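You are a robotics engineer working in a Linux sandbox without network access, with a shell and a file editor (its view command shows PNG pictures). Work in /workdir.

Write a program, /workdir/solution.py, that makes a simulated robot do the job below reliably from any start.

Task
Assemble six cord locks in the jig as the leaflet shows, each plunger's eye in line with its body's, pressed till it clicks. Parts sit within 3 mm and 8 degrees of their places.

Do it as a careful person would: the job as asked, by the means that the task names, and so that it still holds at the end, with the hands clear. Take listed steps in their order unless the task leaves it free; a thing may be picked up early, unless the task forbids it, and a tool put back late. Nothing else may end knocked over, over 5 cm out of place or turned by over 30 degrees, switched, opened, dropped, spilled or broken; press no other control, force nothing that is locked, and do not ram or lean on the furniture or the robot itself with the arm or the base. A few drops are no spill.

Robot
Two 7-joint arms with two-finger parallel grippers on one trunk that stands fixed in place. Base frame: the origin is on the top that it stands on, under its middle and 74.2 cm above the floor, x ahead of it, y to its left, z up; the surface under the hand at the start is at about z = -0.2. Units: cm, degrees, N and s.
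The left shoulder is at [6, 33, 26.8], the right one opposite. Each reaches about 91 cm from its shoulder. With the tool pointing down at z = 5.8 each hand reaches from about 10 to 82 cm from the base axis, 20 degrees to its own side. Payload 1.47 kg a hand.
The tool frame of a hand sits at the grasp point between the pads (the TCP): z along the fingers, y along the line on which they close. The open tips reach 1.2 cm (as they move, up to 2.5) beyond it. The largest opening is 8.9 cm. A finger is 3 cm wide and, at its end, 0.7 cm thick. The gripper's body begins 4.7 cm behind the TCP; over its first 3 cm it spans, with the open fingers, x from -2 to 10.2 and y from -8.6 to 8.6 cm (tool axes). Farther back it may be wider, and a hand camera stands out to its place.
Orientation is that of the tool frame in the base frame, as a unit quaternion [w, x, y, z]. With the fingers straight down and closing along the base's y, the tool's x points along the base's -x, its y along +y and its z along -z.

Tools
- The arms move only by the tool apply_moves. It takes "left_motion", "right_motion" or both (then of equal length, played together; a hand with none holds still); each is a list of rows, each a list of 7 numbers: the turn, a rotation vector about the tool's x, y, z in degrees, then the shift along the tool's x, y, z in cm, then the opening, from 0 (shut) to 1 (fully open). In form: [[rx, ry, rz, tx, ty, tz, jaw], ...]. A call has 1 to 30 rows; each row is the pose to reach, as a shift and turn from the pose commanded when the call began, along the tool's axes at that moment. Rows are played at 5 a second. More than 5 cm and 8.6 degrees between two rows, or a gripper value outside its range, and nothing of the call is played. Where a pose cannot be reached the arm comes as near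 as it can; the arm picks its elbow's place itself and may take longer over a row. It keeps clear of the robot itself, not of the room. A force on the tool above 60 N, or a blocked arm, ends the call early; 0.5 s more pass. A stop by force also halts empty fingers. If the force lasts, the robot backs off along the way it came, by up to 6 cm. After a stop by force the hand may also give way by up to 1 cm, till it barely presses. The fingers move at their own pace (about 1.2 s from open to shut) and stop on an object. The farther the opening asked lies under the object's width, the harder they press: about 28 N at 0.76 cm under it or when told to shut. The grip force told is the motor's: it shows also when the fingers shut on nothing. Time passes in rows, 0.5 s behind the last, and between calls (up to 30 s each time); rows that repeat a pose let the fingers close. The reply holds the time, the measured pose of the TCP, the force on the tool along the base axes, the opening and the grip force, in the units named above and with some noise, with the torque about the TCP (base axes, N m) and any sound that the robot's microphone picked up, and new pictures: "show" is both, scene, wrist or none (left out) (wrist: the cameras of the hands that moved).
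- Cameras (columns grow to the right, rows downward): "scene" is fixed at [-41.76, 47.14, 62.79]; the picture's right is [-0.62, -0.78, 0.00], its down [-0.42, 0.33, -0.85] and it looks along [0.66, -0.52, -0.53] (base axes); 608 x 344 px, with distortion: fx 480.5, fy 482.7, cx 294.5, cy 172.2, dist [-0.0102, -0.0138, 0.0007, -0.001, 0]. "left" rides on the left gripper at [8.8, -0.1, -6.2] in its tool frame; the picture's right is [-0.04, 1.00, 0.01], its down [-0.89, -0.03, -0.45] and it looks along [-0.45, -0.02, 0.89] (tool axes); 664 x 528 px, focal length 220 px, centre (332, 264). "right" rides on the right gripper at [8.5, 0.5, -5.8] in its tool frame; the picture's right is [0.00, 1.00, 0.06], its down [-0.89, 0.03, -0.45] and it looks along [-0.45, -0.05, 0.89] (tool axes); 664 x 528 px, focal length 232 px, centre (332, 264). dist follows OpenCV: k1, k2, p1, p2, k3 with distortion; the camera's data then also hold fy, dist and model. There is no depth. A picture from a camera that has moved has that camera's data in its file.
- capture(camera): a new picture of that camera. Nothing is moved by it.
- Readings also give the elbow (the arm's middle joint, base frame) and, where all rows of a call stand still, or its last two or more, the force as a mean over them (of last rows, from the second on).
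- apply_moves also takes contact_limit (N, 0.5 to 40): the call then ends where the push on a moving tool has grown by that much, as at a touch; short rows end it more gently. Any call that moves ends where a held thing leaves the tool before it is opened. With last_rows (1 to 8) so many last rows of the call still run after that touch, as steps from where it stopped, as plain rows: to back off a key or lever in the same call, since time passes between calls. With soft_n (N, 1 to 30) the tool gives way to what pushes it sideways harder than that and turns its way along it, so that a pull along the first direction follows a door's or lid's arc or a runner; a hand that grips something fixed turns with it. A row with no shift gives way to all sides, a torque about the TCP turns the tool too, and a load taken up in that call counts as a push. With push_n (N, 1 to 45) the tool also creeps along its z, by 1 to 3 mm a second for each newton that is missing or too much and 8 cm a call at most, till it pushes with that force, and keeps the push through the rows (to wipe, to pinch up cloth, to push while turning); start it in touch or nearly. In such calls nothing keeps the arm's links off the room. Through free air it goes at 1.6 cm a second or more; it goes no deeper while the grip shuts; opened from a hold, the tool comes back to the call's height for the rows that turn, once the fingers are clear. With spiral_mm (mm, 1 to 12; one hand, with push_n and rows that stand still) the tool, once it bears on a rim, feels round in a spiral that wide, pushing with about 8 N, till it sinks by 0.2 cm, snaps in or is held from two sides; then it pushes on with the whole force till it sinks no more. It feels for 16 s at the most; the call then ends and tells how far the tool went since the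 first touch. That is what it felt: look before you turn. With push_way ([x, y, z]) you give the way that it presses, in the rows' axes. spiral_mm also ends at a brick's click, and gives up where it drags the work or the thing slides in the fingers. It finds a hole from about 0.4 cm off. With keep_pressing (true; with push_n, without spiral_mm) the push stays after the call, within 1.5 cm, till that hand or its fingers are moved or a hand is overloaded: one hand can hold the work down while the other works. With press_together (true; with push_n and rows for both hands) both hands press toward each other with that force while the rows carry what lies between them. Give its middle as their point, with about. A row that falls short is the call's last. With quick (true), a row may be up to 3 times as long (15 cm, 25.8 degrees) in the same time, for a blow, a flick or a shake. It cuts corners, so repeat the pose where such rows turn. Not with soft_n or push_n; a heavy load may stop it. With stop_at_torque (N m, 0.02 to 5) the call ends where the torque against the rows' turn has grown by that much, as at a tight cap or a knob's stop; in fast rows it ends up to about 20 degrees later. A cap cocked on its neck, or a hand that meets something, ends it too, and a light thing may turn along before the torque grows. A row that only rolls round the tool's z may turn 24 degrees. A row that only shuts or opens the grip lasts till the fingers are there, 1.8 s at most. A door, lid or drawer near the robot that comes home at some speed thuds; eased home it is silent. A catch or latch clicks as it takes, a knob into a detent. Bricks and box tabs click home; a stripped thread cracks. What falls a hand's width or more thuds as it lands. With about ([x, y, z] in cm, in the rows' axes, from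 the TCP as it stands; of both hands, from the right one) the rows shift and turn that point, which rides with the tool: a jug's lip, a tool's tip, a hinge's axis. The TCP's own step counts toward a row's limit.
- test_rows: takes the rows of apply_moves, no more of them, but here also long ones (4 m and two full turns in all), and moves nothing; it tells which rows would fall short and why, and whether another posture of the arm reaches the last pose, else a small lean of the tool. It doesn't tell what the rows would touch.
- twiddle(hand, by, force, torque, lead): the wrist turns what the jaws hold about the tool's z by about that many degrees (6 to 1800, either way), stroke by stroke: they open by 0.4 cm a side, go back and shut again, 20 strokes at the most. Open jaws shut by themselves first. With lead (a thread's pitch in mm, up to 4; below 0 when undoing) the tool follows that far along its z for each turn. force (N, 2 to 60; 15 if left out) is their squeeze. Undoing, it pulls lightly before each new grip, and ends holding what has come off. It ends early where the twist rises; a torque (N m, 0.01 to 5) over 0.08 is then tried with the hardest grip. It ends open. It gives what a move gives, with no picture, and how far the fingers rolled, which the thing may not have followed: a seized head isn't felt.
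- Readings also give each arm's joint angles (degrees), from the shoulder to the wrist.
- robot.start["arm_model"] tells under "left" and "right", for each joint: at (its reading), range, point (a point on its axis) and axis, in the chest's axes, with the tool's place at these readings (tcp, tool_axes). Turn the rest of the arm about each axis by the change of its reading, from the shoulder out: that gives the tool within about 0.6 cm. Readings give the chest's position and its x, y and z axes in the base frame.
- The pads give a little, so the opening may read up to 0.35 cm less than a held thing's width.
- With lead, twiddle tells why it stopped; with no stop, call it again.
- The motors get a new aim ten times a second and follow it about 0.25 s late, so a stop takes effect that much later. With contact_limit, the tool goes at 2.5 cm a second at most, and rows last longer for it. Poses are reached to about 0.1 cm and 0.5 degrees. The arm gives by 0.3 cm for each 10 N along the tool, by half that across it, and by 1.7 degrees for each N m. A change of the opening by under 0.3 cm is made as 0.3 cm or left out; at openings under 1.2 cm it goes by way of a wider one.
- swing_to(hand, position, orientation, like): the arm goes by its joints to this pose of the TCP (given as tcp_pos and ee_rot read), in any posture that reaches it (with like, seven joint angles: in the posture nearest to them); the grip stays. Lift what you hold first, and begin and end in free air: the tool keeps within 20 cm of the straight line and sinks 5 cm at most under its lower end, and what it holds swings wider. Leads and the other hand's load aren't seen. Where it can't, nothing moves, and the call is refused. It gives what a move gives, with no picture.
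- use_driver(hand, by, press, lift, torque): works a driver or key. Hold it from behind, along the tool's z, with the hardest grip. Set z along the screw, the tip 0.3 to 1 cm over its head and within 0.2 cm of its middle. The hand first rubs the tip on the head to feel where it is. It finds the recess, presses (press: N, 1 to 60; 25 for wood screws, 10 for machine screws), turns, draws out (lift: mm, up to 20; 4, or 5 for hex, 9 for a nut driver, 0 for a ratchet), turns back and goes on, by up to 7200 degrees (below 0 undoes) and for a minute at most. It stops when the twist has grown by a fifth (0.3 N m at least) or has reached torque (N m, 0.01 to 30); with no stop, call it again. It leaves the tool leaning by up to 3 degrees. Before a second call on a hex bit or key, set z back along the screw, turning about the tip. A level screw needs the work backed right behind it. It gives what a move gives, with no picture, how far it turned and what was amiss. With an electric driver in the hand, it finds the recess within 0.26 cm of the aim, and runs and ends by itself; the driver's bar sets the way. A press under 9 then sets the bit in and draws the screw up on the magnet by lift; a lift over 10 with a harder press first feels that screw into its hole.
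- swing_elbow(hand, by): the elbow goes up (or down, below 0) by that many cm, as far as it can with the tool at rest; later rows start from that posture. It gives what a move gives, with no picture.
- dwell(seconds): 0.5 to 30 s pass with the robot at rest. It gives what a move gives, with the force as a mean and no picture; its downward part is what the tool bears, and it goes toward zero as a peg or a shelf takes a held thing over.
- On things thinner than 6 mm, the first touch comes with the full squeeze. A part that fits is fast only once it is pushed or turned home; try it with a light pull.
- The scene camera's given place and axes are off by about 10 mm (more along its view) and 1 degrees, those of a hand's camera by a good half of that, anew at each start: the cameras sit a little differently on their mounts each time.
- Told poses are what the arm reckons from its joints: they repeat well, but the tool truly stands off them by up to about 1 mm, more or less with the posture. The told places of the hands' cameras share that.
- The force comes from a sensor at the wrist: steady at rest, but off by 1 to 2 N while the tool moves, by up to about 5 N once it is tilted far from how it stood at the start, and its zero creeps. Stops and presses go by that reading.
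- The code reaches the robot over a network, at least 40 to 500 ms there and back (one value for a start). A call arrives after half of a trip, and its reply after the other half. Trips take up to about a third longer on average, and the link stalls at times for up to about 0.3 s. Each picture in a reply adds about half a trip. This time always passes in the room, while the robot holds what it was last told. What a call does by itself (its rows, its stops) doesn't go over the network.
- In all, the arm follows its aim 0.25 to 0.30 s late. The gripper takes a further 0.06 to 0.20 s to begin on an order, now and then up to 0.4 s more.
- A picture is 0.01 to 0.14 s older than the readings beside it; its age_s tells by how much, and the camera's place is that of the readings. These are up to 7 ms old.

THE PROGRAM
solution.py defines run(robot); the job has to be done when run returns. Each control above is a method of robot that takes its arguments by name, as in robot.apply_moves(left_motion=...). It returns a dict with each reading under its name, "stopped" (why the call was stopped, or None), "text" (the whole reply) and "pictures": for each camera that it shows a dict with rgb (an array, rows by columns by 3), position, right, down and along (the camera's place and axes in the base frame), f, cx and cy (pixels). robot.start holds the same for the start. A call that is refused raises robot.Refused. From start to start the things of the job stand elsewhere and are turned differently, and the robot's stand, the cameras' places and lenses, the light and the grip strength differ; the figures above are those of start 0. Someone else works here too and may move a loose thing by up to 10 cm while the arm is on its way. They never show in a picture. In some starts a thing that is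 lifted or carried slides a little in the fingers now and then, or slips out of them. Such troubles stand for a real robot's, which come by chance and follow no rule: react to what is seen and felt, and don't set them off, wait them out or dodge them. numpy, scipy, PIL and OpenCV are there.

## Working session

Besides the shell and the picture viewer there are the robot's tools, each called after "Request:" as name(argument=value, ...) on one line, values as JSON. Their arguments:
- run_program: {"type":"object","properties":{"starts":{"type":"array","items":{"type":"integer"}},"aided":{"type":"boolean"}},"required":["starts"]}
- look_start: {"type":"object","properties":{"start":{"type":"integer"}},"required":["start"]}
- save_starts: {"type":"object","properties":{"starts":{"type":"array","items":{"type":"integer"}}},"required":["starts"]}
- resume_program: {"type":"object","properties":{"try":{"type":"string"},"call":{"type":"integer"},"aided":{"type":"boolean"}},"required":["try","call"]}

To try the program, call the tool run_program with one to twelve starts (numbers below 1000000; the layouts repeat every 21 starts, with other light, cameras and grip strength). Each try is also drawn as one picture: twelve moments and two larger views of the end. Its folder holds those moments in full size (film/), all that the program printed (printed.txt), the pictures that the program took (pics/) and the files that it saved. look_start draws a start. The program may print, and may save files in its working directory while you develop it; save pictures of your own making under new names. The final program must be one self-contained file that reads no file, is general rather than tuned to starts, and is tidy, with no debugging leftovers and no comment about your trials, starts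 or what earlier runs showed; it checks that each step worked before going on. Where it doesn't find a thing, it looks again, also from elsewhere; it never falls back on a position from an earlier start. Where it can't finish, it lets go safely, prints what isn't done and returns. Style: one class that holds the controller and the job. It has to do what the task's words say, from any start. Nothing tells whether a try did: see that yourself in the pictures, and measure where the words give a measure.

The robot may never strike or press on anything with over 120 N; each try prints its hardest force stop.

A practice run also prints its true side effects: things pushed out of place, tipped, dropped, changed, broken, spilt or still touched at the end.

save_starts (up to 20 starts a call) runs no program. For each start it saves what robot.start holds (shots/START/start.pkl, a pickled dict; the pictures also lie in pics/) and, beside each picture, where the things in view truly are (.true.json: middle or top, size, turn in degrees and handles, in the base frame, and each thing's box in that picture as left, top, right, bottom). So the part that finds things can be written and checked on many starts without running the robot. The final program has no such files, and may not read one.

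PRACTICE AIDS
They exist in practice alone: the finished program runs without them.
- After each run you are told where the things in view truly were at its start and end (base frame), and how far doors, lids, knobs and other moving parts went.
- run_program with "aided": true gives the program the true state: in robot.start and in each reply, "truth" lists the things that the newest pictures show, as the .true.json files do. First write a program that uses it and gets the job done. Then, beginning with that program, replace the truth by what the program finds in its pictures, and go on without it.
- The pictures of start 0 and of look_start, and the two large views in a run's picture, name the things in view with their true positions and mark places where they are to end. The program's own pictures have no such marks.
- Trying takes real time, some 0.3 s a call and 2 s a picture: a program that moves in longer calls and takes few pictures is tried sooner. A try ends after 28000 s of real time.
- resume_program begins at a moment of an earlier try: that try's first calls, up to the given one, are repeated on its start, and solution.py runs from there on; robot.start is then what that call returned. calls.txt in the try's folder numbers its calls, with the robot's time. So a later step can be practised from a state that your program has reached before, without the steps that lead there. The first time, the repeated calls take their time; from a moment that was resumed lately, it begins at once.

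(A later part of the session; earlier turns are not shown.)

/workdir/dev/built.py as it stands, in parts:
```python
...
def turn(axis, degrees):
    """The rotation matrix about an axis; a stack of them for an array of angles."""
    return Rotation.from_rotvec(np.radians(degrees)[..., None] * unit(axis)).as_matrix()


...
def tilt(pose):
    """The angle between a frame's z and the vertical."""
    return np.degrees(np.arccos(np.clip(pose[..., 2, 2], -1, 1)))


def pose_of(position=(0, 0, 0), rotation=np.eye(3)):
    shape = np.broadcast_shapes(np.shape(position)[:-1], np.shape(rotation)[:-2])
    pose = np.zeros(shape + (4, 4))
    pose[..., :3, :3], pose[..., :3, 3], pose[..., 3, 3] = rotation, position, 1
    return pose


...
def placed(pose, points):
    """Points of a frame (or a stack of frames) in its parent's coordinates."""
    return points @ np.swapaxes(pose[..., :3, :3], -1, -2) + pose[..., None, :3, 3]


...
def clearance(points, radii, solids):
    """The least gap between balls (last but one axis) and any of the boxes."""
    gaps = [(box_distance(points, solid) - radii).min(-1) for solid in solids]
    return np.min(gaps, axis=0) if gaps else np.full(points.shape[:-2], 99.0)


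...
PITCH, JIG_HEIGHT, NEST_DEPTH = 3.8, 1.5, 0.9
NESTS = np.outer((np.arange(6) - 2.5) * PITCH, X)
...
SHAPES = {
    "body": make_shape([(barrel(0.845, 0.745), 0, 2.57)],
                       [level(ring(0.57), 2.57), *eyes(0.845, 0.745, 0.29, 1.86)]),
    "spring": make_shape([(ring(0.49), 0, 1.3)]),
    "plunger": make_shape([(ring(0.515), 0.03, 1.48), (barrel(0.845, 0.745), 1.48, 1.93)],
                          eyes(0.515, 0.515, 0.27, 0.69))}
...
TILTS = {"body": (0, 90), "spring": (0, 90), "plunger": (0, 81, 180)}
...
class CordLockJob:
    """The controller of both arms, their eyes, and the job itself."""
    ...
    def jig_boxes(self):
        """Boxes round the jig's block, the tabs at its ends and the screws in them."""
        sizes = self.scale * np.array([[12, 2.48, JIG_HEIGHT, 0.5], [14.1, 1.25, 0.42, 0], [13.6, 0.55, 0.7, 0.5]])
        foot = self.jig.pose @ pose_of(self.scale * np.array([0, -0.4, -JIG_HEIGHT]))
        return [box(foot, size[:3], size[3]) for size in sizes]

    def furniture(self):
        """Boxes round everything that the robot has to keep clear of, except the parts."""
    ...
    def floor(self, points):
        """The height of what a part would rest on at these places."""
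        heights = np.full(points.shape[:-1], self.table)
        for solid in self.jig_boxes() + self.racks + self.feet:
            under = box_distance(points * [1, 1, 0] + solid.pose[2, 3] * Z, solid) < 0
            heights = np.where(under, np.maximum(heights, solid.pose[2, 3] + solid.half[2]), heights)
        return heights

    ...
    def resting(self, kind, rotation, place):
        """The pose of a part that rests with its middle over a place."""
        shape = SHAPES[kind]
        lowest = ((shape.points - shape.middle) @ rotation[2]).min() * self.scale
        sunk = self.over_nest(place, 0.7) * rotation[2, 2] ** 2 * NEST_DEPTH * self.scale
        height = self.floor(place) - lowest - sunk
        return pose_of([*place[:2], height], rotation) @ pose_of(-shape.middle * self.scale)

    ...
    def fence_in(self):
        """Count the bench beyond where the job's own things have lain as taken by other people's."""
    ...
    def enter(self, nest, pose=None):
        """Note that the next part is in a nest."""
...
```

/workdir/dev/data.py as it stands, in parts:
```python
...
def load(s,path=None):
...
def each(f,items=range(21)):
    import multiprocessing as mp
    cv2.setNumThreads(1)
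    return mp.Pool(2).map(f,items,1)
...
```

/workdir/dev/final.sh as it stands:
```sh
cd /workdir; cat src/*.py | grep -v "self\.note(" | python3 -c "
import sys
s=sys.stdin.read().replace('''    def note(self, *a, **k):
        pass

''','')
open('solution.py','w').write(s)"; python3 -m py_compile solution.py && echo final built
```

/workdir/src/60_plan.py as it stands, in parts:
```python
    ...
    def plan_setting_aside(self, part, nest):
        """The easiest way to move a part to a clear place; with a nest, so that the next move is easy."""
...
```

View /tmp/benches.png

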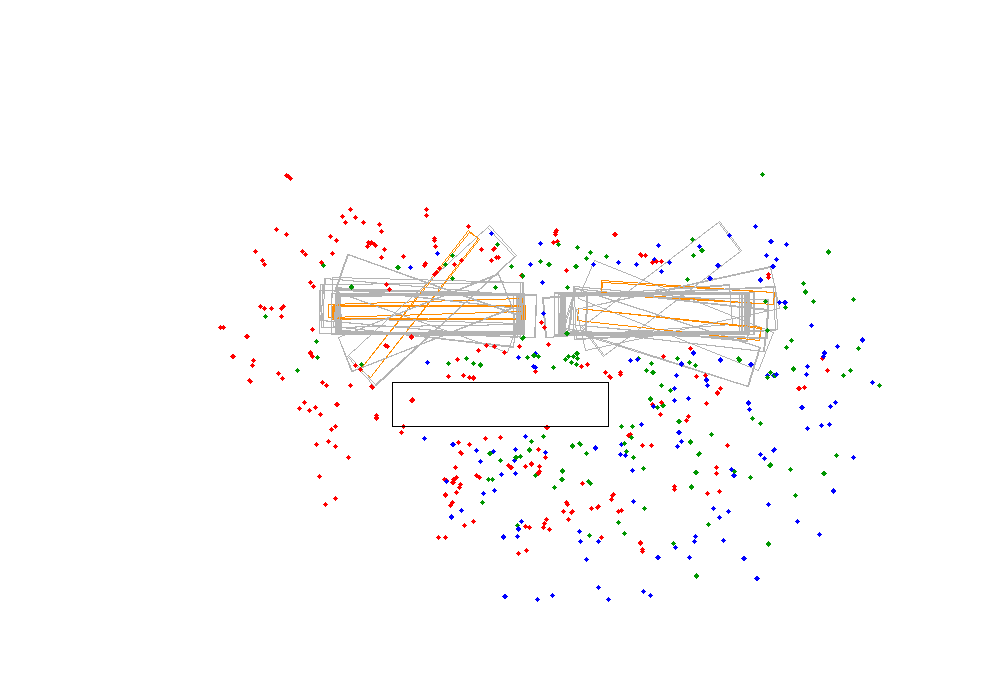

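```bash
cd /workdir && cat > dev/t83.py <<'E'
exec(open('/workdir/dev/bear.py').read())
import time
B=pickle.load(open('/workdir/dev/cache/benches.pkl','rb')); ST=pickle.load(open('/workdir/shots/0/start.pkl','rb'))
def job(b,kind):
    J=CordLockJob(Record(start=dict(ST)))
    for k in ('jig','scale','table','leaflet','racks'): setattr(J,k,b[k])
    for a in J.arms.values(): a.gap=2.6
    J.nests=[Record(number=i+1,colour=c,parts=[],checked=0,clicked=False,seat=pose_of((NESTS[i]-NEST_DEPTH*Z)*J.scale)) for i,c in enumerate(b['nests'])]
    J.parts=list(b['parts']); J.fence_in(); J.parts=[]
    for n in J.nests:
        for k in range({'body':1,'spring':1,'plunger':3}[kind]): J.enter(n)
    return J
def cases():
    rng=np.random.default_rng(1); C=[]; total=0
    pool=[(p.kind,(np.linalg.inv(b['jig'].pose)@p.pose)[:3,3],tilt(p.pose)) for b in B for p in b['parts']]
    for i,b in enumerate(B):
        J=job(b,'body')
        for _ in range(180):
            kind,at,tl=pool[rng.integers(len(pool))]
            tl=min(TILTS[kind],key=lambda t:abs(t-tl))
            place=placed(J.jig.pose,(at+np.r_[rng.normal(0,2,2),0])[None])[0]
            if J.floor(place)>J.table+.1: continue
            pose=J.resting(kind,turn(Z,rng.uniform(0,360))@turn(X,tl),place); P=placed(pose,SHAPES[kind].points*J.scale)
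            g=np.array([clearance(P,0,s) for s in (J.jig_boxes(),J.racks[:1],J.racks[1:],J.furniture()[4:6],J.trunk,J.feet)])
            if g.min()<0.03 or g[3:].min()<3: continue
            total+=1
            if np.sort(g[:3])[1]<2.5 or g[:3].min()<.5: C.append((i,kind,pose,g))
    return C,total
def case(c):
    i,kind,pose,g=c; J=job(B[i],kind); p=Record(kind=kind,colour='red',nest=None,pose=pose); J.parts.append(p); J.fence_in()
    pl=J.plan_setting_aside(p,None)
    return pl.cost if pl else np.inf
if __name__=='__main__':
    C,total=cases(); print(total,len(C),flush=True)
    r=np.array(each(case,C)); pickle.dump((C,r),open('/workdir/dev/cache/tight.pkl','wb'))
    for (i,kind,pose,g),c in zip(C,r):
        if c>12: print(B[i]['name'],kind,round(tilt(pose)),pose[:2,3].round(1),g.round(1),[round(x.half[2],1) for x in B[i]['racks']],round(c,1))
    print('no grip',np.isinf(r).sum(),'of',total,'-> per job',18*np.isinf(r).sum()/total)
E
time python3 dev/t83.py
```

```text
6166 377
044_start62 plunger 81 [30.3 18.4] [ 0.1 18.   1.7 13.5 25.8 16.6] [0.7, 0.7] 13.2
no grip 0 of 6166 -> per job 0.0
real	7m23.468s
user	14m9.455s
sys	0m6.690s
```

```bash
cd /workdir && sh dev/final.sh && cp solution.py dev/final_v7.py && diff dev/final_v6.py dev/final_v7.py; python3 dev/verify.py 058 /tmp/v1.png 92618,28.3,15.1,26.7,-5.1 93669,21.3,18.8,25.2,-1.4 94720,24.5,20.0,25.1,0.2 95771,29.7,7.4,26.2,-10.9 96823,23.6,20.2,23.4,0.2 && python3 dev/verify.py 058 /tmp/v2.png 97876,24.5,15.4,22.8,-3.2 98928,25.8,13.0,25.4,-5.0 99979,27.6,18.8,30.1,-1.2 101030,26.3,17.7,25.2,0.2
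```

```text
final built
1520c1520
<                 for diagonal in turn(Z, np.array([-35, 35])) @ way:
---
>                 for diagonal in turn(Z, np.array([-35, -18, 18, 35])) @ way:
```

View /tmp/v1.png

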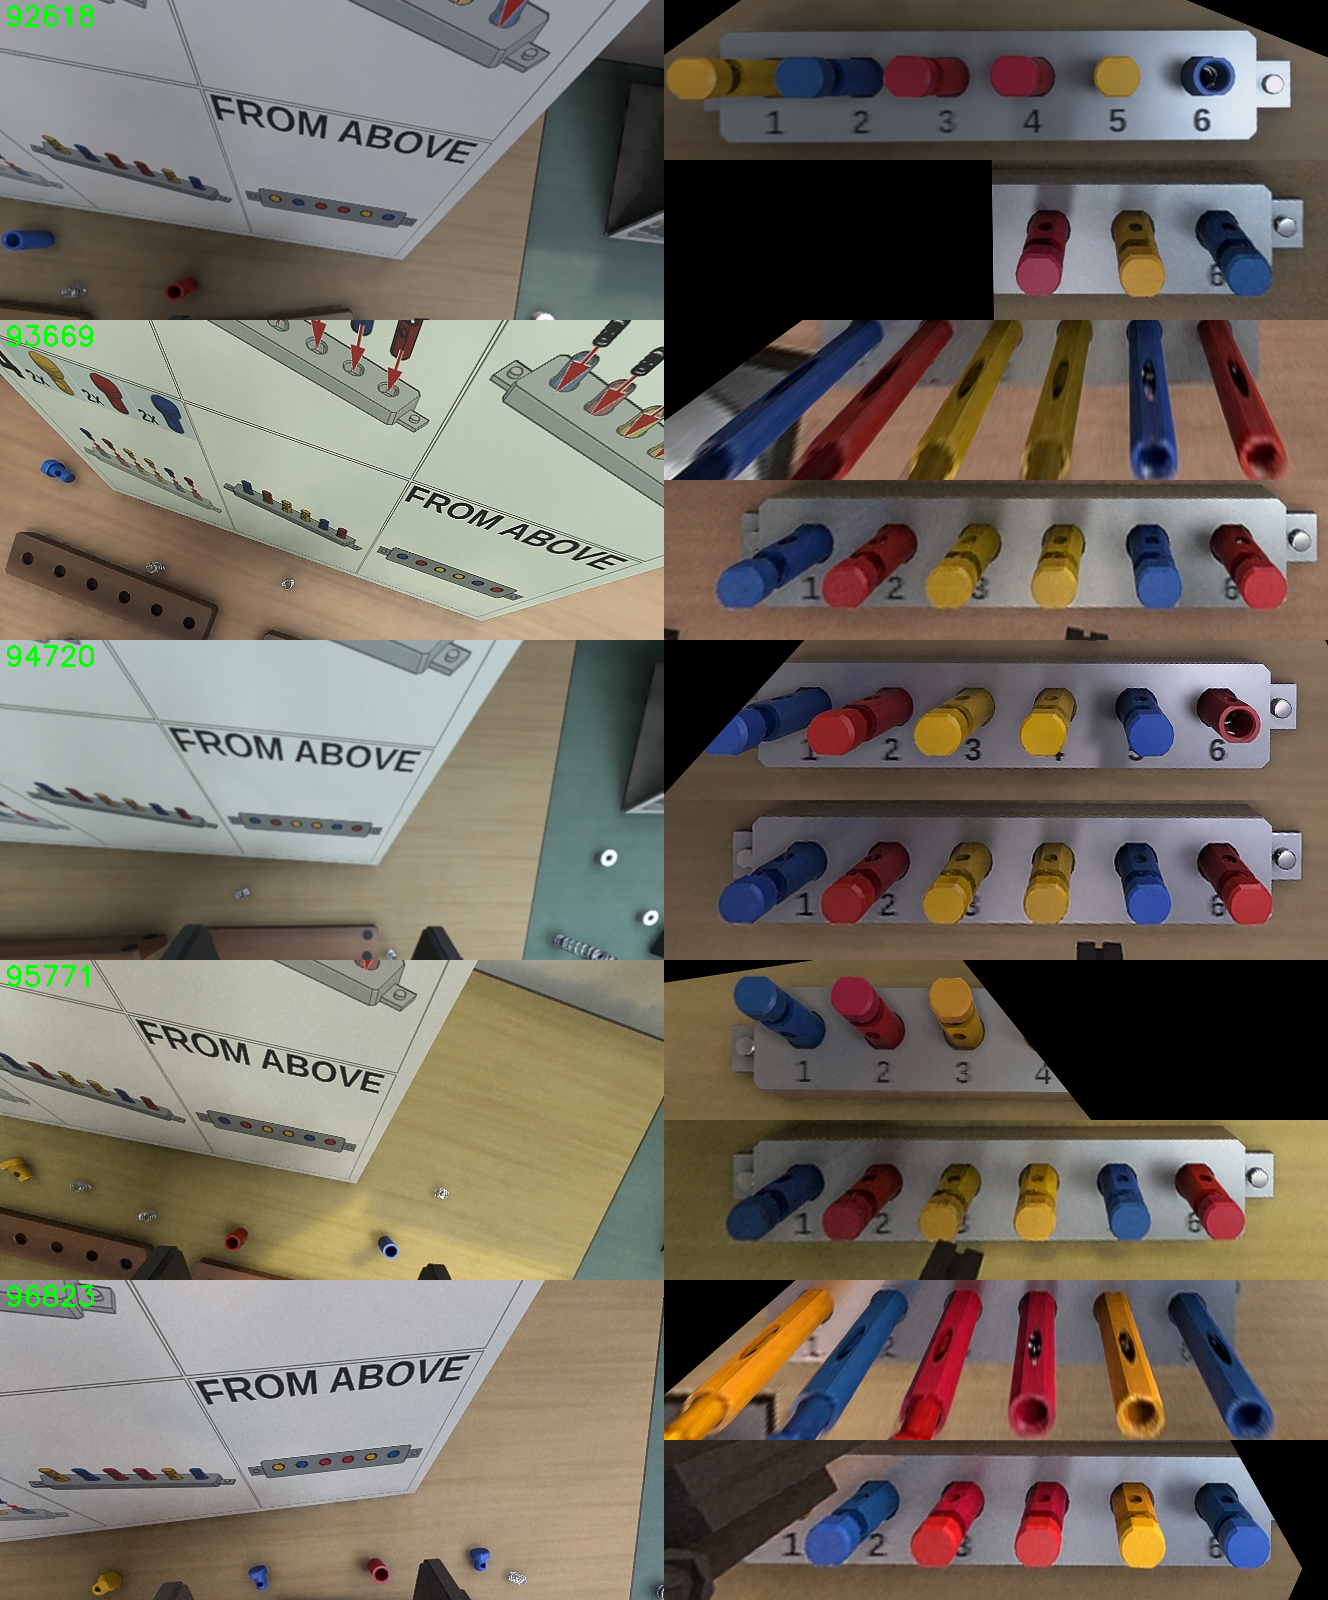

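View /tmp/v2.png

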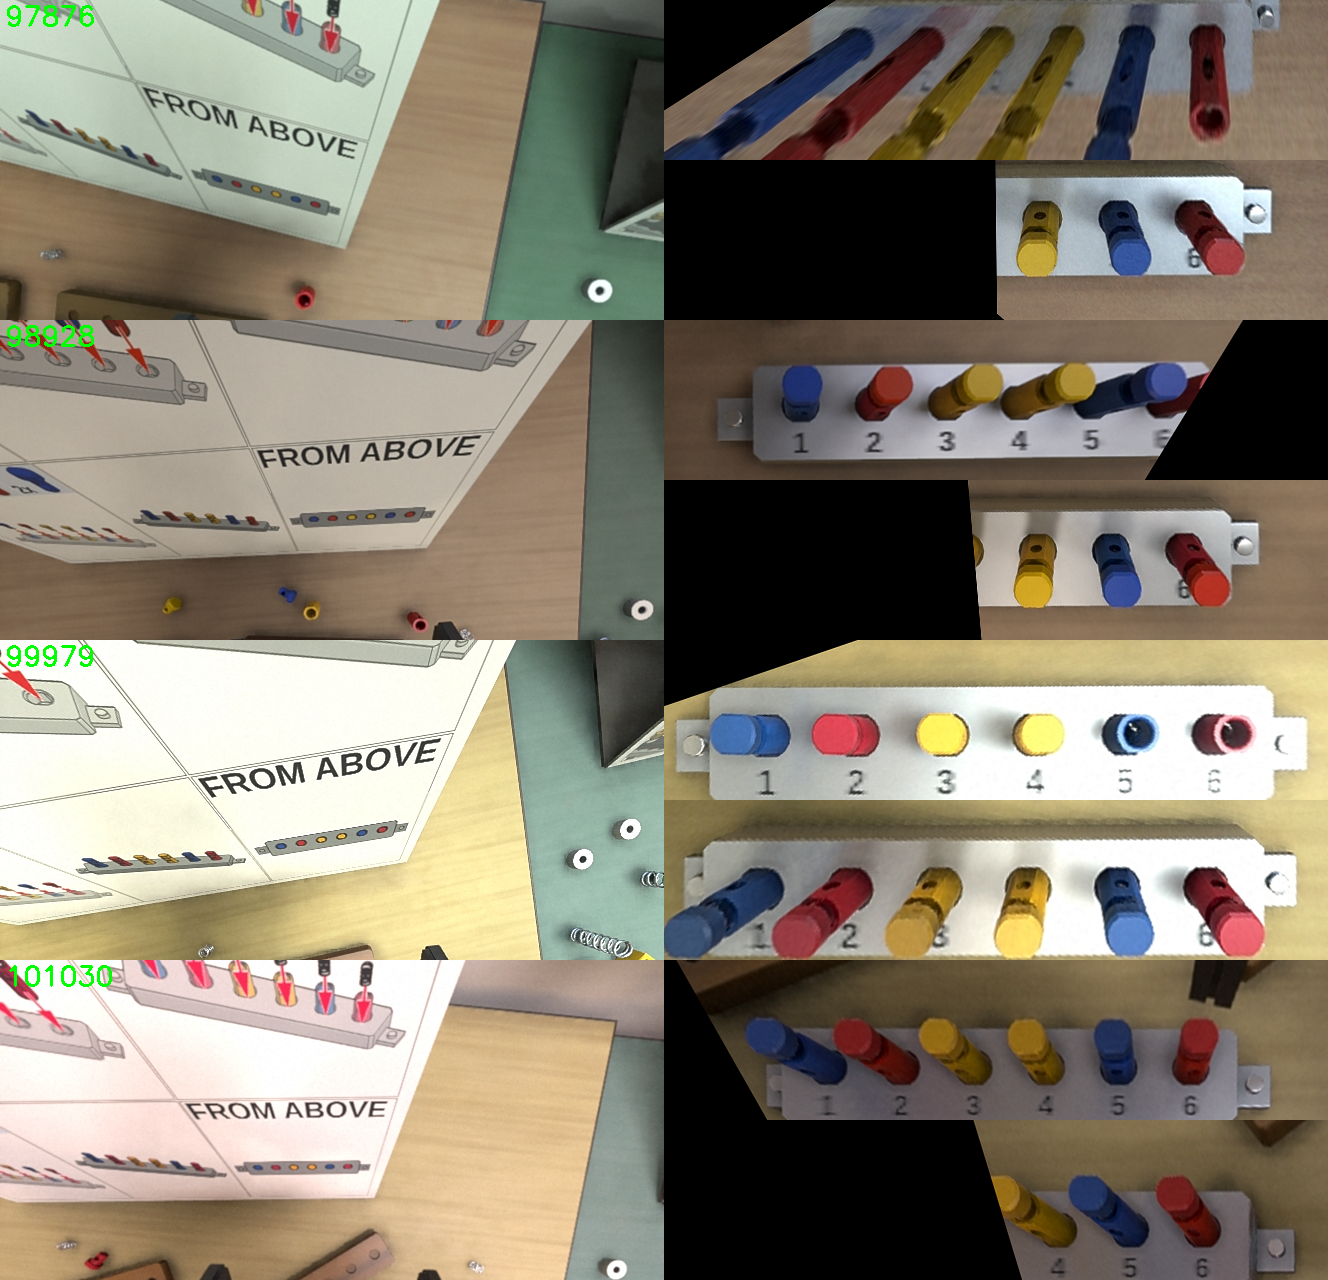

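Request:
run_program(starts=[91567])

```text
start 91567: the simulator could not run this start; take another
```

```bash
cd /workdir; df -h . /tmp; du -sh runs; ls -d runs/059* 2>/dev/null; ls runs/059*/ 2>/dev/null; free -g; ps aux --sort=-rss | head -5 | cut -c1-150
```

```text
Filesystem      Size  Used Avail Use% Mounted on
/dev/vda        252G   33G   49G  41% /
/dev/vda        252G   33G   49G  41% /
31G	runs
               total        used        free      shared  buff/cache   available
Mem:               3           0           3           0           0           3
Swap:              0           0           0
USER       PID %CPU %MEM    VSZ   RSS TTY      STAT START   TIME COMMAND
root         1  0.5  0.3  68256 15076 ?        S<Ll Jan04   7:57 /process_api --firecracker-init --addr 0.0.0.0:2024 --max-ws-buffer-size 32768 --bloc
agent      451  0.0  0.1   5996  5016 ?        Ss   Jan04   0:00 bash /dev/fd/3
agent    15489  0.0  0.1   7112  4216 ?        R    19:13   0:00 ps aux --sort=-rss
```

Request:
run_program(starts=[91567,102067,103118,104169,105220,106271,107322,108373,109424,110475,111526,112577])

```text
start 91567: the program ran to its end; ended at 1903 s after 758 calls; force stops 0; side effects: none; picture: runs/060_start91567/film.png
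truly, at the start (base frame, cm): cord lock body middle [19.5, 1.2, 0.6], turned -173.0 degrees; small spring middle [44.4, -20.3, 0.0], turned -23.0 degrees; cord lock body middle [22.8, -14.2, 0.6], turned -139.0 degrees; small spring middle [26.4, -29.4, 0.0], turned 100.0 degrees; cord lock body middle [5.5, -14.3, 0.6], turned 98.0 degrees; small spring middle [32.2, -21.6, 0.0], turned 51.0 degrees; cord lock body middle [42.3, -17.0, 0.6], turned -133.0 degrees; small spring middle [30.7, 3.7, 0.0], turned -32.0 degrees; cord lock body middle [13.8, 2.8, 0.6], turned 125.0 degrees; small spring middle [40.0, -28.7, 0.0], turned 157.0 degrees; cord lock body middle [44.1, -3.3, 0.6], turned 93.0 degrees; small spring middle [31.1, -16.3, 0.0], turned -131.0 degrees; loose plunger middle [32.7, -5.1, 0.0], turned -96.0 degrees; loose plunger middle [18.3, 15.9, 0.0], turned 73.0 degrees; loose plunger middle [43.2, 3.4, 0.0], turned -67.0 degrees; loose plunger middle [28.7, 6.1, 0.0], turned 167.0 degrees
truly, at the end (base frame, cm): cord lock body middle [25.6, 8.7, 1.2], turned 95.0 degrees; cord lock body middle [27.2, -9.4, 1.2], turned -85.0 degrees; cord lock body middle [26.6, -2.1, 1.2], turned 95.0 degrees; cord lock body middle [26.3, 1.5, 1.2], turned -85.0 degrees; cord lock body middle [26.9, -5.8, 1.2], turned 95.0 degrees; cord lock body middle [26.0, 5.0, 1.2], turned 95.0 degrees; loose plunger middle [25.6, 8.7, 2.4], turned -84.0 degrees; loose plunger middle [27.2, -9.4, 2.4], turned -84.0 degrees; loose plunger middle [26.3, 1.5, 2.4], turned -86.0 degrees; loose plunger middle [26.6, -2.1, 2.4], turned -85.0 degrees; loose plunger middle [26.9, -5.8, 2.4], turned -84.0 degrees; loose plunger middle [26.0, 5.0, 2.4], turned -85.0 degrees
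Mishap: the body is not where it was
Done: the blue cord lock in nest 1.
Done: the red cord lock in nest 2.
Done: the yellow cord lock in nest 3.
Done: the yellow cord lock in nest 4.
Done: the blue cord lock in nest 5.
Done: the red cord lock in nest 6.

start 102067: the program ran to its end; ended at 1963 s after 771 calls; force stops 0; side effects: none; picture: runs/060_start102067/film.png
truly, at the start (base frame, cm): cord lock body middle [19.5, 1.2, 0.6], turned -173.0 degrees; small spring middle [44.4, -20.3, 0.0], turned -23.0 degrees; cord lock body middle [22.8, -14.2, 0.6], turned -139.0 degrees; small spring middle [26.4, -29.4, 0.0], turned 100.0 degrees; cord lock body middle [5.5, -14.3, 0.6], turned 98.0 degrees; small spring middle [32.2, -21.6, 0.0], turned 51.0 degrees; cord lock body middle [42.3, -17.0, 0.6], turned -133.0 degrees; small spring middle [30.7, 3.7, 0.0], turned -32.0 degrees; cord lock body middle [13.8, 2.8, 0.6], turned 125.0 degrees; small spring middle [40.0, -28.7, 0.0], turned 157.0 degrees; cord lock body middle [44.1, -3.3, 0.6], turned 93.0 degrees; small spring middle [31.1, -16.3, 0.0], turned -131.0 degrees; loose plunger middle [32.6, -5.1, 0.0], turned -96.0 degrees; loose plunger middle [19.0, 15.8, 0.0], turned 73.0 degrees; loose plunger middle [43.5, 3.4, 0.0], turned -66.0 degrees; loose plunger middle [28.7, 5.7, 0.0], turned 166.0 degrees
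truly, at the end (base frame, cm): cord lock body middle [25.7, 8.6, 1.2], turned 95.0 degrees; cord lock body middle [27.3, -9.4, 1.2], turned -85.0 degrees; cord lock body middle [26.6, -2.2, 1.2], turned -85.0 degrees; cord lock body middle [26.3, 1.4, 1.2], turned -84.0 degrees; cord lock body middle [27.0, -5.8, 1.2], turned 95.0 degrees; cord lock body middle [26.0, 5.0, 1.2], turned 95.0 degrees; loose plunger middle [25.7, 8.6, 2.4], turned -85.0 degrees; loose plunger middle [26.0, 5.0, 2.4], turned -85.0 degrees; loose plunger middle [26.3, 1.4, 2.4], turned -85.0 degrees; loose plunger middle [26.6, -2.2, 2.4], turned 97.0 degrees; loose plunger middle [27.0, -5.8, 2.4], turned -85.0 degrees; loose plunger middle [27.3, -9.4, 2.4], turned -90.0 degrees
Mishap: the part slipped out of the fingers
Done: the blue cord lock in nest 1.
Done: the red cord lock in nest 2.
Done: the yellow cord lock in nest 3.
Done: the yellow cord lock in nest 4.
Done: the blue cord lock in nest 5.
Done: the red cord lock in nest 6.

start 103118: the program ran to its end; ended at 1766 s after 700 calls; force stops 0; side effects: none; picture: runs/060_start103118/film.png
truly, at the start (base frame, cm): cord lock body middle [25.0, -22.5, 1.0], turned -94.0 degrees; small spring middle [31.8, 7.7, 0.3], turned 129.0 degrees; cord lock body middle [46.0, 4.5, 1.0], turned 116.0 degrees; small spring middle [27.2, -33.3, 0.3], turned 99.0 degrees; cord lock body middle [41.7, -9.3, 1.0], turned -50.0 degrees; small spring middle [30.0, -21.8, 0.3], turned 36.0 degrees; cord lock body middle [27.9, -24.8, 1.0], turned -131.0 degrees; small spring middle [41.0, 1.4, 0.3], turned -107.0 degrees; cord lock body middle [7.8, -20.6, 1.0], turned -173.0 degrees; small spring middle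 [36.8, -29.7, 0.3], turned 135.0 degrees; cord lock body middle [21.9, 3.7, 1.0], turned -115.0 degrees; small spring middle [17.9, -24.4, 0.3], turned -16.0 degrees; loose plunger middle [18.7, 1.4, 0.4], turned -102.0 degrees; loose plunger middle [14.7, -4.3, 0.4], turned -175.0 degrees; loose plunger middle [18.8, 11.2, 0.4], turned -26.0 degrees; loose plunger middle [45.6, 17.4, 0.4], turned -27.0 degrees
truly, at the end (base frame, cm): cord lock body middle [28.2, 15.1, 1.7], turned -95.0 degrees; cord lock body middle [28.0, 11.0, 1.7], turned 86.0 degrees; cord lock body middle [27.7, 7.1, 1.7], turned 85.0 degrees; cord lock body middle [27.3, 3.0, 1.7], turned -95.0 degrees; cord lock body middle [27.0, -1.1, 1.7], turned 86.0 degrees; loose plunger middle [28.2, 15.1, 3.0], turned 88.0 degrees; loose plunger middle [28.0, 11.0, 3.0], turned 85.0 degrees; loose plunger middle [27.7, 7.1, 3.0], turned -93.0 degrees; loose plunger middle [27.3, 3.0, 3.0], turned -94.0 degrees; loose plunger middle [27.0, -1.1, 3.0], turned -96.0 degrees; loose plunger middle [26.7, -5.1, 3.0], turned -95.0 degrees
Done: the yellow cord lock in nest 1.
Done: the blue cord lock in nest 2.
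Done: the red cord lock in nest 3.
Done: the red cord lock in nest 4.
Done: the yellow cord lock in nest 5.
Done: the blue cord lock in nest 6.

start 104169: the program ran to its end; ended at 1692 s after 746 calls; force stops 0; side effects: none; picture: runs/060_start104169/film.png
truly, at the start (base frame, cm): cord lock body middle [17.4, 12.9, 1.0], turned -86.0 degrees; cord lock body middle [30.5, -5.5, 1.0], turned 14.0 degrees; small spring middle [35.6, 16.4, 0.3], turned -133.0 degrees; cord lock body middle [19.8, -6.1, 1.0], turned 48.0 degrees; small spring middle [31.2, -20.0, 0.3], turned -20.0 degrees; cord lock body middle [20.1, -29.5, 1.0], turned 32.0 degrees; small spring middle [28.3, -10.4, 0.1], turned -132.0 degrees; cord lock body middle [37.8, -23.8, 1.0], turned -80.0 degrees; small spring middle [31.4, -9.8, 0.3], turned 29.0 degrees; cord lock body middle [27.5, 5.5, 1.0], turned 156.0 degrees; small spring middle [41.5, 3.4, 0.3], turned -135.0 degrees; loose plunger middle [10.0, 3.1, 0.3], turned 170.0 degrees; loose plunger middle [18.9, 29.9, 0.3], turned 134.0 degrees; loose plunger middle [27.1, -8.8, 0.3], turned -80.0 degrees; loose plunger middle [24.8, -12.0, 0.3], turned -115.0 degrees; loose plunger middle [40.7, 28.7, 0.3], turned 133.0 degrees
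truly, at the end (base frame, cm): cord lock body middle [24.4, 2.6, 1.6], turned 100.0 degrees; cord lock body middle [22.1, 14.7, 1.6], turned 101.0 degrees; cord lock body middle [22.9, 10.7, 1.6], turned 101.0 degrees; cord lock body middle [23.6, 6.6, 1.6], turned -79.0 degrees; cord lock body middle [21.4, 18.7, 1.6], turned 101.0 degrees; cord lock body middle [25.1, -1.4, 1.6], turned 101.0 degrees; loose plunger middle [21.4, 18.7, 3.0], turned 101.0 degrees; loose plunger middle [22.1, 14.7, 3.0], turned -77.0 degrees; loose plunger middle [22.9, 10.7, 3.0], turned 100.0 degrees; loose plunger middle [23.6, 6.6, 3.0], turned -78.0 degrees; loose plunger middle [24.4, 2.6, 3.0], turned -79.0 degrees; loose plunger middle [25.1, -1.4, 3.0], turned -80.0 degrees
Mishap: the body is not where it was
Done: the blue cord lock in nest 1.
Done: the red cord lock in nest 2.
Done: the yellow cord lock in nest 3.
Done: the yellow cord lock in nest 4.
Done: the blue cord lock in nest 5.
Done: the red cord lock in nest 6.

start 105220: the program ran to its end; ended at 1581 s after 685 calls; force stops 0; side effects: none; picture: runs/060_start105220/film.png
truly, at the start (base frame, cm): cord lock body middle [24.6, -17.5, 0.9], turned -92.0 degrees; small spring middle [21.7, -13.4, 0.2], turned 121.0 degrees; cord lock body middle [23.0, -25.6, 0.9], turned 70.0 degrees; small spring middle [33.5, -19.3, 0.2], turned 80.0 degrees; cord lock body middle [15.6, 15.9, 0.9], turned 71.0 degrees; small spring middle [41.1, -1.2, 0.2], turned 166.0 degrees; cord lock body middle [9.9, -15.0, 0.9], turned 158.0 degrees; small spring middle [29.2, 2.4, 0.2], turned 0.0 degrees; cord lock body middle [20.2, -9.6, 0.9], turned 89.0 degrees; cord lock body middle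 [8.0, -11.4, 0.9], turned 98.0 degrees; small spring middle [17.7, -6.0, 0.2], turned -56.0 degrees; loose plunger middle [31.0, -10.8, 0.2], turned -98.0 degrees; loose plunger middle [19.3, 30.4, 0.2], turned -53.0 degrees; loose plunger middle [12.6, 4.1, 0.2], turned 107.0 degrees; loose plunger middle [30.2, 12.6, 0.2], turned -48.0 degrees; loose plunger middle [20.3, 9.6, 0.2], turned -43.0 degrees
truly, at the end (base frame, cm): cord lock body middle [25.0, 4.2, 1.5], turned 92.0 degrees; cord lock body middle [24.8, 12.2, 1.5], turned 91.0 degrees; cord lock body middle [24.9, 8.2, 1.5], turned -88.0 degrees; cord lock body middle [24.5, 20.1, 1.5], turned 92.0 degrees; cord lock body middle [24.7, 16.1, 1.5], turned 92.0 degrees; loose plunger middle [24.5, 20.1, 2.8], turned -85.0 degrees; loose plunger middle [24.7, 16.1, 2.8], turned 92.0 degrees; loose plunger middle [24.8, 12.2, 2.8], turned 92.0 degrees; loose plunger middle [25.1, 0.3, 2.8], turned -86.0 degrees
Mishap: the body is not where it was
Done: the blue cord lock in nest 1.
Done: the red cord lock in nest 2.
Done: the yellow cord lock in nest 3.
Done: the yellow cord lock in nest 4.
Done: the blue cord lock in nest 5.
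Done: the red cord lock in nest 6.

start 106271: the program ran to its end; ended at 1667 s after 769 calls; force stops 0; side effects: none; picture: runs/060_start106271/film.png
truly, at the start (base frame, cm): cord lock body middle [41.1, -30.2, 0.6], turned -131.0 degrees; small spring middle [13.8, -1.0, -0.1], turned 148.0 degrees; cord lock body middle [40.8, -14.8, 0.6], turned 167.0 degrees; small spring middle [41.9, 22.2, -0.1], turned -20.0 degrees; cord lock body middle [24.2, -20.8, 0.6], turned -80.0 degrees; small spring middle [32.0, -34.8, -0.1], turned 139.0 degrees; cord lock body middle [15.9, -29.4, 0.6], turned 39.0 degrees; small spring middle [44.7, 0.5, -0.1], turned 89.0 degrees; cord lock body middle [32.2, -6.5, 0.6], turned 71.0 degrees; small spring middle [47.1, -35.1, -0.1], turned 175.0 degrees; cord lock body middle [10.5, -23.3, 0.6], turned 110.0 degrees; small spring middle [42.2, -5.7, -0.1], turned -4.0 degrees; loose plunger middle [24.1, -25.6, 0.0], turned 78.0 degrees; loose plunger middle [31.1, 21.0, 0.0], turned -178.0 degrees; loose plunger middle [45.7, 5.9, 0.0], turned 121.0 degrees; loose plunger middle [19.8, -17.4, 0.0], turned -53.0 degrees
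truly, at the end (base frame, cm): cord lock body middle [26.9, -7.2, 1.2], turned -101.0 degrees; cord lock body middle [29.0, 3.8, 1.2], turned -101.0 degrees; cord lock body middle [28.3, 0.1, 1.2], turned -103.0 degrees; cord lock body middle [27.6, -3.6, 1.2], turned -101.0 degrees; cord lock body middle [29.7, 7.4, 1.2], turned 79.0 degrees; small spring middle [26.1, -10.8, 0.8], turned 106.0 degrees; cord lock body middle [26.2, -10.8, 1.2], turned 79.0 degrees; loose plunger middle [29.7, 7.4, 2.4], turned 79.0 degrees; loose plunger middle [29.0, 3.8, 2.4], turned -99.0 degrees; loose plunger middle [28.3, 0.1, 2.4], turned -101.0 degrees; loose plunger middle [27.6, -3.6, 2.4], turned -101.0 degrees; loose plunger middle [26.9, -7.2, 2.4], turned 79.0 degrees; loose plunger middle [26.2, -10.8, 2.4], turned -103.0 degrees
Mishap: the spring is not where it was
Done: the blue cord lock in nest 1.
Done: the red cord lock in nest 2.
Done: the yellow cord lock in nest 3.
Done: the yellow cord lock in nest 4.
Done: the blue cord lock in nest 5.
Done: the red cord lock in nest 6.

start 107322: the program ran to its end; ended at 1902 s after 794 calls; force stops 0; side effects: none; picture: runs/060_start107322/film.png
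truly, at the start (base frame, cm): cord lock body middle [14.8, -1.9, 0.3], turned -102.0 degrees; cord lock body middle [5.5, -9.3, 0.3], turned 14.0 degrees; cord lock body middle [34.9, -9.2, 0.3], turned -177.0 degrees; cord lock body middle [20.9, -38.3, 0.3], turned 154.0 degrees; cord lock body middle [36.2, -33.7, 0.3], turned -63.0 degrees; cord lock body middle [22.5, -26.8, 0.3], turned -35.0 degrees; loose plunger middle [15.6, -17.1, -0.3], turned -137.0 degrees; loose plunger middle [34.7, -21.6, -0.3], turned 167.0 degrees; loose plunger middle [24.1, -13.7, -0.3], turned 123.0 degrees; loose plunger middle [33.8, 25.8, -0.3], turned -30.0 degrees; loose plunger middle [25.2, 7.7, 0.6], turned -27.0 degrees; loose plunger middle [41.5, 1.5, -0.3], turned -88.0 degrees; leaflet middle [54.1, -8.6, 12.4], turned -107.0 degrees; plunger rack middle [34.1, 3.9, 1.2], turned -102.0 degrees; stock box middle [64.6, 19.4, 2.0], turned -111.0 degrees; spring rack middle [29.0, -20.5, -0.3], turned -102.0 degrees
truly, at the end (base frame, cm): cord lock body middle [25.2, 7.4, 0.9], turned -102.0 degrees; cord lock body middle [24.4, 3.7, 0.9], turned 78.0 degrees; cord lock body middle [22.8, -3.8, 0.9], turned -102.0 degrees; cord lock body middle [23.5, -0.1, 0.9], turned 78.0 degrees; cord lock body middle [22.0, -7.5, 0.9], turned -102.0 degrees; cord lock body middle [21.2, -11.3, 0.9], turned 78.0 degrees; loose plunger middle [25.2, 7.4, 2.2], turned 78.0 degrees; loose plunger middle [21.2, -11.3, 2.2], turned -101.0 degrees; loose plunger middle [22.8, -3.8, 2.2], turned -102.0 degrees; loose plunger middle [23.5, -0.1, 2.2], turned -104.0 degrees; loose plunger middle [22.0, -7.5, 2.2], turned 78.0 degrees; loose plunger middle [24.4, 3.7, 2.2],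 turned -100.0 degrees
Mishap: the plunger is not where it was
Mishap: the part slipped out of the fingers
Done: the blue cord lock in nest 1.
Done: the red cord lock in nest 2.
Done: the yellow cord lock in nest 3.
Done: the yellow cord lock in nest 4.
Done: the blue cord lock in nest 5.
Done: the red cord lock in nest 6.

start 108373: the program ran to its end; ended at 2062 s after 903 calls; force stops 0; side effects: none; picture: runs/060_start108373/film.png
truly, at the start (base frame, cm): cord lock body middle [8.2, -11.4, 1.2], turned 149.0 degrees; small spring middle [30.8, 2.7, 0.5], turned -55.0 degrees; cord lock body middle [27.2, 6.4, 1.2], turned -90.0 degrees; small spring middle [28.9, 1.5, 0.3], turned -93.0 degrees; cord lock body middle [24.9, -12.9, 1.2], turned -7.0 degrees; small spring middle [36.2, -23.6, 0.5], turned 82.0 degrees; cord lock body middle [38.7, -8.7, 1.2], turned 28.0 degrees; small spring middle [19.4, 5.4, 0.5], turned -73.0 degrees; cord lock body middle [17.7, -20.2, 1.2], turned -38.0 degrees; small spring middle [20.5, -4.5, 0.5], turned 145.0 degrees; cord lock body middle [23.0, -27.1, 1.2], turned 12.0 degrees; small spring middle [17.0, -27.2, 0.5], turned -110.0 degrees; loose plunger middle [25.3, 37.0, 0.5], turned -33.0 degrees; loose plunger middle [38.7, -19.6, 0.5], turned 101.0 degrees; loose plunger middle [14.3, 17.1, 0.5], turned 122.0 degrees; loose plunger middle [14.6, 12.1, 0.5], turned -36.0 degrees
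truly, at the end (base frame, cm): cord lock body middle [23.6, 20.2, 1.8], turned 90.0 degrees; cord lock body middle [23.4, 0.2, 1.8], turned 89.0 degrees; cord lock body middle [23.6, 12.2, 1.8], turned 89.0 degrees; cord lock body middle [23.5, 8.2, 1.8], turned -89.0 degrees; cord lock body middle [23.5, 4.2, 1.8], turned -91.0 degrees; cord lock body middle [23.6, 16.2, 1.8], turned -90.0 degrees; loose plunger middle [23.5, 4.2, 3.2], turned -90.0 degrees; loose plunger middle [23.6, 16.2, 3.2], turned 90.0 degrees; loose plunger middle [23.6, 12.2, 3.2], turned -92.0 degrees; loose plunger middle [23.5, 8.2, 3.2], turned -88.0 degrees; loose plunger middle [23.6, 20.2, 3.2], turned -91.0 degrees; loose plunger middle [23.4, 0.2, 3.2], turned 90.0 degrees
Mishap: the part slipped out of the fingers
Mishap: the part slipped out of the fingers
Mishap: the part slipped out of the fingers
Done: the yellow cord lock in nest 1.
Done: the blue cord lock in nest 2.
Done: the red cord lock in nest 3.
Done: the red cord lock in nest 4.
Done: the yellow cord lock in nest 5.
Done: the blue cord lock in nest 6.

start 109424: the program ran to its end; ended at 1656 s after 725 calls; force stops 0; side effects: none; picture: runs/060_start109424/film.png
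truly, at the start (base frame, cm): cord lock body middle [38.1, -38.8, 1.2], turned -1.0 degrees; small spring middle [43.7, -43.2, 0.6], turned -177.0 degrees; cord lock body middle [48.1, -18.1, 1.2], turned 129.0 degrees; small spring middle [27.1, -21.8, 0.6], turned 74.0 degrees; cord lock body middle [29.0, -50.3, 1.2], turned 104.0 degrees; small spring middle [51.1, -24.2, 0.6], turned -92.0 degrees; cord lock body middle [22.9, -20.4, 1.2], turned 127.0 degrees; small spring middle [45.8, -9.0, 0.6], turned -25.0 degrees; cord lock body middle [34.2, -38.7, 1.2], turned 2.0 degrees; small spring middle [43.3, -46.8, 0.6], turned 141.0 degrees; cord lock body middle [41.2, -54.3, 1.2], turned -31.0 degrees; loose plunger middle [27.2, -25.8, 0.6], turned -36.0 degrees; loose plunger middle [29.2, -0.3, 0.6], turned -22.0 degrees; loose plunger middle [46.8, 2.4, 0.6], turned -51.0 degrees; loose plunger middle [42.6, -2.5, 0.6], turned 140.0 degrees; loose plunger middle [35.7, -15.1, 0.6], turned 49.0 degrees
truly, at the end (base frame, cm): cord lock body middle [34.2, -24.1, 1.8], turned 104.0 degrees; cord lock body middle [31.4, -13.1, 1.8], turned 104.0 degrees; cord lock body middle [33.3, -20.4, 1.8], turned -75.0 degrees; cord lock body middle [32.3, -16.7, 1.8], turned 104.0 degrees; cord lock body middle [35.2, -27.8, 1.8], turned -76.0 degrees; loose plunger middle [30.4, -9.4, 3.1], turned -75.0 degrees; loose plunger middle [31.4, -13.1, 3.1], turned 103.0 degrees; loose plunger middle [32.3, -16.7, 3.1], turned 104.0 degrees; loose plunger middle [33.3, -20.4, 3.1], turned -75.0 degrees; loose plunger middle [34.2, -24.1, 3.1], turned -77.0 degrees; loose plunger middle [35.2, -27.8, 3.1], turned -79.0 degrees
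Mishap: the plunger is not where it was
Done: the blue cord lock in nest 1.
Done: the red cord lock in nest 2.
Done: the yellow cord lock in nest 3.
Done: the yellow cord lock in nest 4.
Done: the blue cord lock in nest 5.
Done: the red cord lock in nest 6.

start 110475: the program ran to its end; ended at 1656 s after 693 calls; force stops 0; side effects: none; picture: runs/060_start110475/film.png
truly, at the start (base frame, cm): cord lock body middle [49.8, -69.7, 0.2], turned -123.0 degrees; cord lock body middle [39.6, -39.7, 0.2], turned -86.0 degrees; small spring middle [42.1, -11.4, -0.4], turned -80.0 degrees; cord lock body middle [45.4, -58.5, 0.2], turned -5.0 degrees; small spring middle [34.8, -11.8, -0.4], turned -73.0 degrees; cord lock body middle [50.6, -17.0, 0.2], turned -135.0 degrees; small spring middle [51.8, -65.1, -0.4], turned -12.0 degrees; cord lock body middle [40.8, -50.8, 0.2], turned 173.0 degrees; small spring middle [39.6, -57.1, -0.4], turned -163.0 degrees; cord lock body middle [43.2, -43.9, 0.2], turned 109.0 degrees; small spring middle [36.0, -36.1, -0.4], turned 25.0 degrees; loose plunger middle [26.4, -18.6, -0.3], turned -98.0 degrees; loose plunger middle [34.7, -30.9, -0.3], turned 152.0 degrees; loose plunger middle [39.7, -20.2, -0.3], turned 21.0 degrees; loose plunger middle [31.6, -44.6, -0.3], turned -74.0 degrees; loose plunger middle [48.9, -31.6, -0.3], turned 49.0 degrees
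truly, at the end (base frame, cm): cord lock body middle [44.5, -36.4, 0.8], turned 126.0 degrees; small spring middle [36.3, -25.0, 0.4], turned 53.0 degrees; cord lock body middle [38.4, -27.8, 0.8], turned -55.0 degrees; small spring middle [46.6, -39.4, 0.4], turned -11.0 degrees; cord lock body middle [42.5, -33.6, 0.8], turned 126.0 degrees; small spring middle [40.4, -30.7, 0.4], turned 25.0 degrees; cord lock body middle [40.4, -30.7, 0.8], turned 126.0 degrees; cord lock body middle [36.3, -24.9, 0.8], turned 125.0 degrees; cord lock body middle [46.6, -39.3, 0.8], turned 125.0 degrees; small spring middle [38.4, -27.8, 0.4], turned 118.0 degrees; loose plunger middle [44.5, -36.4, 2.0], turned -55.0 degrees; loose plunger middle [46.6, -39.3, 2.0], turned 127.0 degrees; loose plunger middle [42.5, -33.6, 2.0], turned -54.0 degrees; loose plunger middle [40.4, -30.7, 2.0], turned -55.0 degrees; loose plunger middle [36.3, -24.9, 2.0], turned -54.0 degrees; loose plunger middle [38.4, -27.8, 2.0], turned -55.0 degrees
Mishap: the body is not where it was
Done: the blue cord lock in nest 1.
Done: the red cord lock in nest 2.
Done: the yellow cord lock in nest 3.
Done: the yellow cord lock in nest 4.
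Done: the blue cord lock in nest 5.
Done: the red cord lock in nest 6.

start 111526: the program ran to its end; ended at 1893 s after 755 calls; force stops 0; side effects: none; picture: runs/060_start111526/film.png
truly, at the start (base frame, cm): cord lock body middle [31.7, -25.8, 1.0], turned 175.0 degrees; small spring middle [13.1, -25.4, 0.3], turned -73.0 degrees; cord lock body middle [9.2, 5.3, 1.0], turned -124.0 degrees; small spring middle [21.5, -36.0, 0.3], turned -35.0 degrees; small spring middle [15.0, 7.7, 0.3], turned 179.0 degrees; cord lock body middle [23.8, -24.7, 1.0], turned -59.0 degrees; small spring middle [38.1, -0.6, 0.3], turned -68.0 degrees; cord lock body middle [35.8, -25.4, 1.0], turned -68.0 degrees; small spring middle [8.9, -5.8, 0.3], turned -5.0 degrees; loose plunger middle [27.2, 20.4, 0.3], turned 108.0 degrees; loose plunger middle [40.9, 25.5, 0.3], turned -50.0 degrees; loose plunger middle [24.8, 26.7, 0.3], turned 122.0 degrees; loose plunger middle [28.4, 5.1, 0.3], turned -82.0 degrees; loose plunger middle [46.6, 12.3, 0.3], turned 89.0 degrees; loose plunger middle [9.3, 15.5, 0.3], turned 171.0 degrees; leaflet middle [53.0, -11.3, 12.1], turned -101.0 degrees
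truly, at the end (base frame, cm): cord lock body middle [23.2, 0.5, 1.6], turned 85.0 degrees; cord lock body middle [24.1, 11.7, 1.6], turned -95.0 degrees; cord lock body middle [23.5, 4.3, 1.6], turned -96.0 degrees; cord lock body middle [23.8, 8.0, 1.6], turned -97.0 degrees; cord lock body middle [24.5, 15.4, 1.6], turned 85.0 degrees; cord lock body middle [22.8, -3.2, 1.6], turned -95.0 degrees; loose plunger middle [23.2, 0.5, 2.8], turned -94.0 degrees; loose plunger middle [22.8, -3.2, 2.8], turned -95.0 degrees; loose plunger middle [23.5, 4.3, 2.8], turned -95.0 degrees; loose plunger middle [23.8, 8.0, 2.8], turned -95.0 degrees; loose plunger middle [24.5, 15.4, 2.8], turned -94.0 degrees; loose plunger middle [24.1, 11.7, 2.8], turned 84.0 degrees
Mishap: the part slipped out of the fingers
Done: the blue cord lock in nest 1.
Done: the red cord lock in nest 2.
Done: the yellow cord lock in nest 3.
Done: the yellow cord lock in nest 4.
Done: the blue cord lock in nest 5.
Done: the red cord lock in nest 6.

start 112577: the program ran to its end; ended at 1925 s after 757 calls; force stops 0; side effects: none; picture: runs/060_start112577/film.png
truly, at the start (base frame, cm): cord lock body middle [14.8, -18.8, 1.2], turned -139.0 degrees; small spring middle [45.6, 8.5, 0.5], turned 101.0 degrees; cord lock body middle [38.2, -28.0, 1.2], turned 121.0 degrees; small spring middle [36.3, -17.1, 0.5], turned 80.0 degrees; cord lock body middle [42.9, -0.8, 1.2], turned 127.0 degrees; small spring middle [39.9, -14.9, 0.5], turned 39.0 degrees; cord lock body middle [26.6, -21.7, 1.2], turned 121.0 degrees; small spring middle [18.0, -14.3, 0.5], turned -93.0 degrees; cord lock body middle [9.7, -11.3, 1.2], turned -125.0 degrees; small spring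 middle [31.5, -2.1, 0.5], turned -101.0 degrees; cord lock body middle [0.8, -17.2, 1.2], turned 54.0 degrees; small spring middle [33.7, -30.1, 0.5], turned -28.0 degrees; loose plunger middle [49.1, 1.0, 0.6], turned 2.0 degrees; loose plunger middle [19.1, -0.2, 0.6], turned -78.0 degrees; loose plunger middle [18.2, -6.3, 0.6], turned -46.0 degrees; loose plunger middle [22.2, -4.9, 0.6], turned -11.0 degrees
truly, at the end (base frame, cm): cord lock body middle [28.7, 2.9, 1.8], turned -105.0 degrees; cord lock body middle [27.7, -0.9, 1.8], turned 75.0 degrees; cord lock body middle [26.7, -4.7, 1.8], turned -105.0 degrees; cord lock body middle [25.7, -8.5, 1.8], turned 74.0 degrees; cord lock body middle [24.6, -12.3, 1.8], turned 75.0 degrees; cord lock body middle [23.6, -16.1, 1.8], turned 75.0 degrees; loose plunger middle [24.6, -12.3, 3.2], turned 73.0 degrees; loose plunger middle [27.7, -0.9, 3.2], turned -104.0 degrees; loose plunger middle [26.7, -4.7, 3.2], turned -105.0 degrees; loose plunger middle [25.7, -8.5, 3.2], turned -105.0 degrees; loose plunger middle [28.7, 2.9, 3.2], turned 77.0 degrees; loose plunger middle [23.6, -16.1, 3.2], turned 75.0 degrees
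Done: the yellow cord lock in nest 1.
Done: the blue cord lock in nest 2.
Done: the red cord lock in nest 3.
Done: the red cord lock in nest 4.
Done: the yellow cord lock in nest 5.
Done: the blue cord lock in nest 6.
```

```bash
cd /workdir && cmp solution.py dev/final_v7.py && python3 dev/verify.py 060 /tmp/v1.png 91567,25.6,8.7,27.2,-9.4 102067,25.7,8.6,27.3,-9.4 103118,28.2,15.1,26.7,-5.1 104169,21.4,18.7,25.1,-1.4 105220,24.5,20.1,25.1,0.3 106271,29.7,7.4,26.2,-10.8 && python3 dev/verify.py 060 /tmp/v2.png 107322,25.2,7.4,21.2,-11.3 108373,23.6,20.2,23.4,0.2 109424,30.4,-9.4,35.2,-27.8 110475,36.3,-24.9,46.6,-39.3 111526,24.5,15.4,22.8,-3.2 112577,28.7,2.9,23.6,-16.1; df -h . | tail -1
```

```text
/dev/vda        252G   35G   47G  43% /
```

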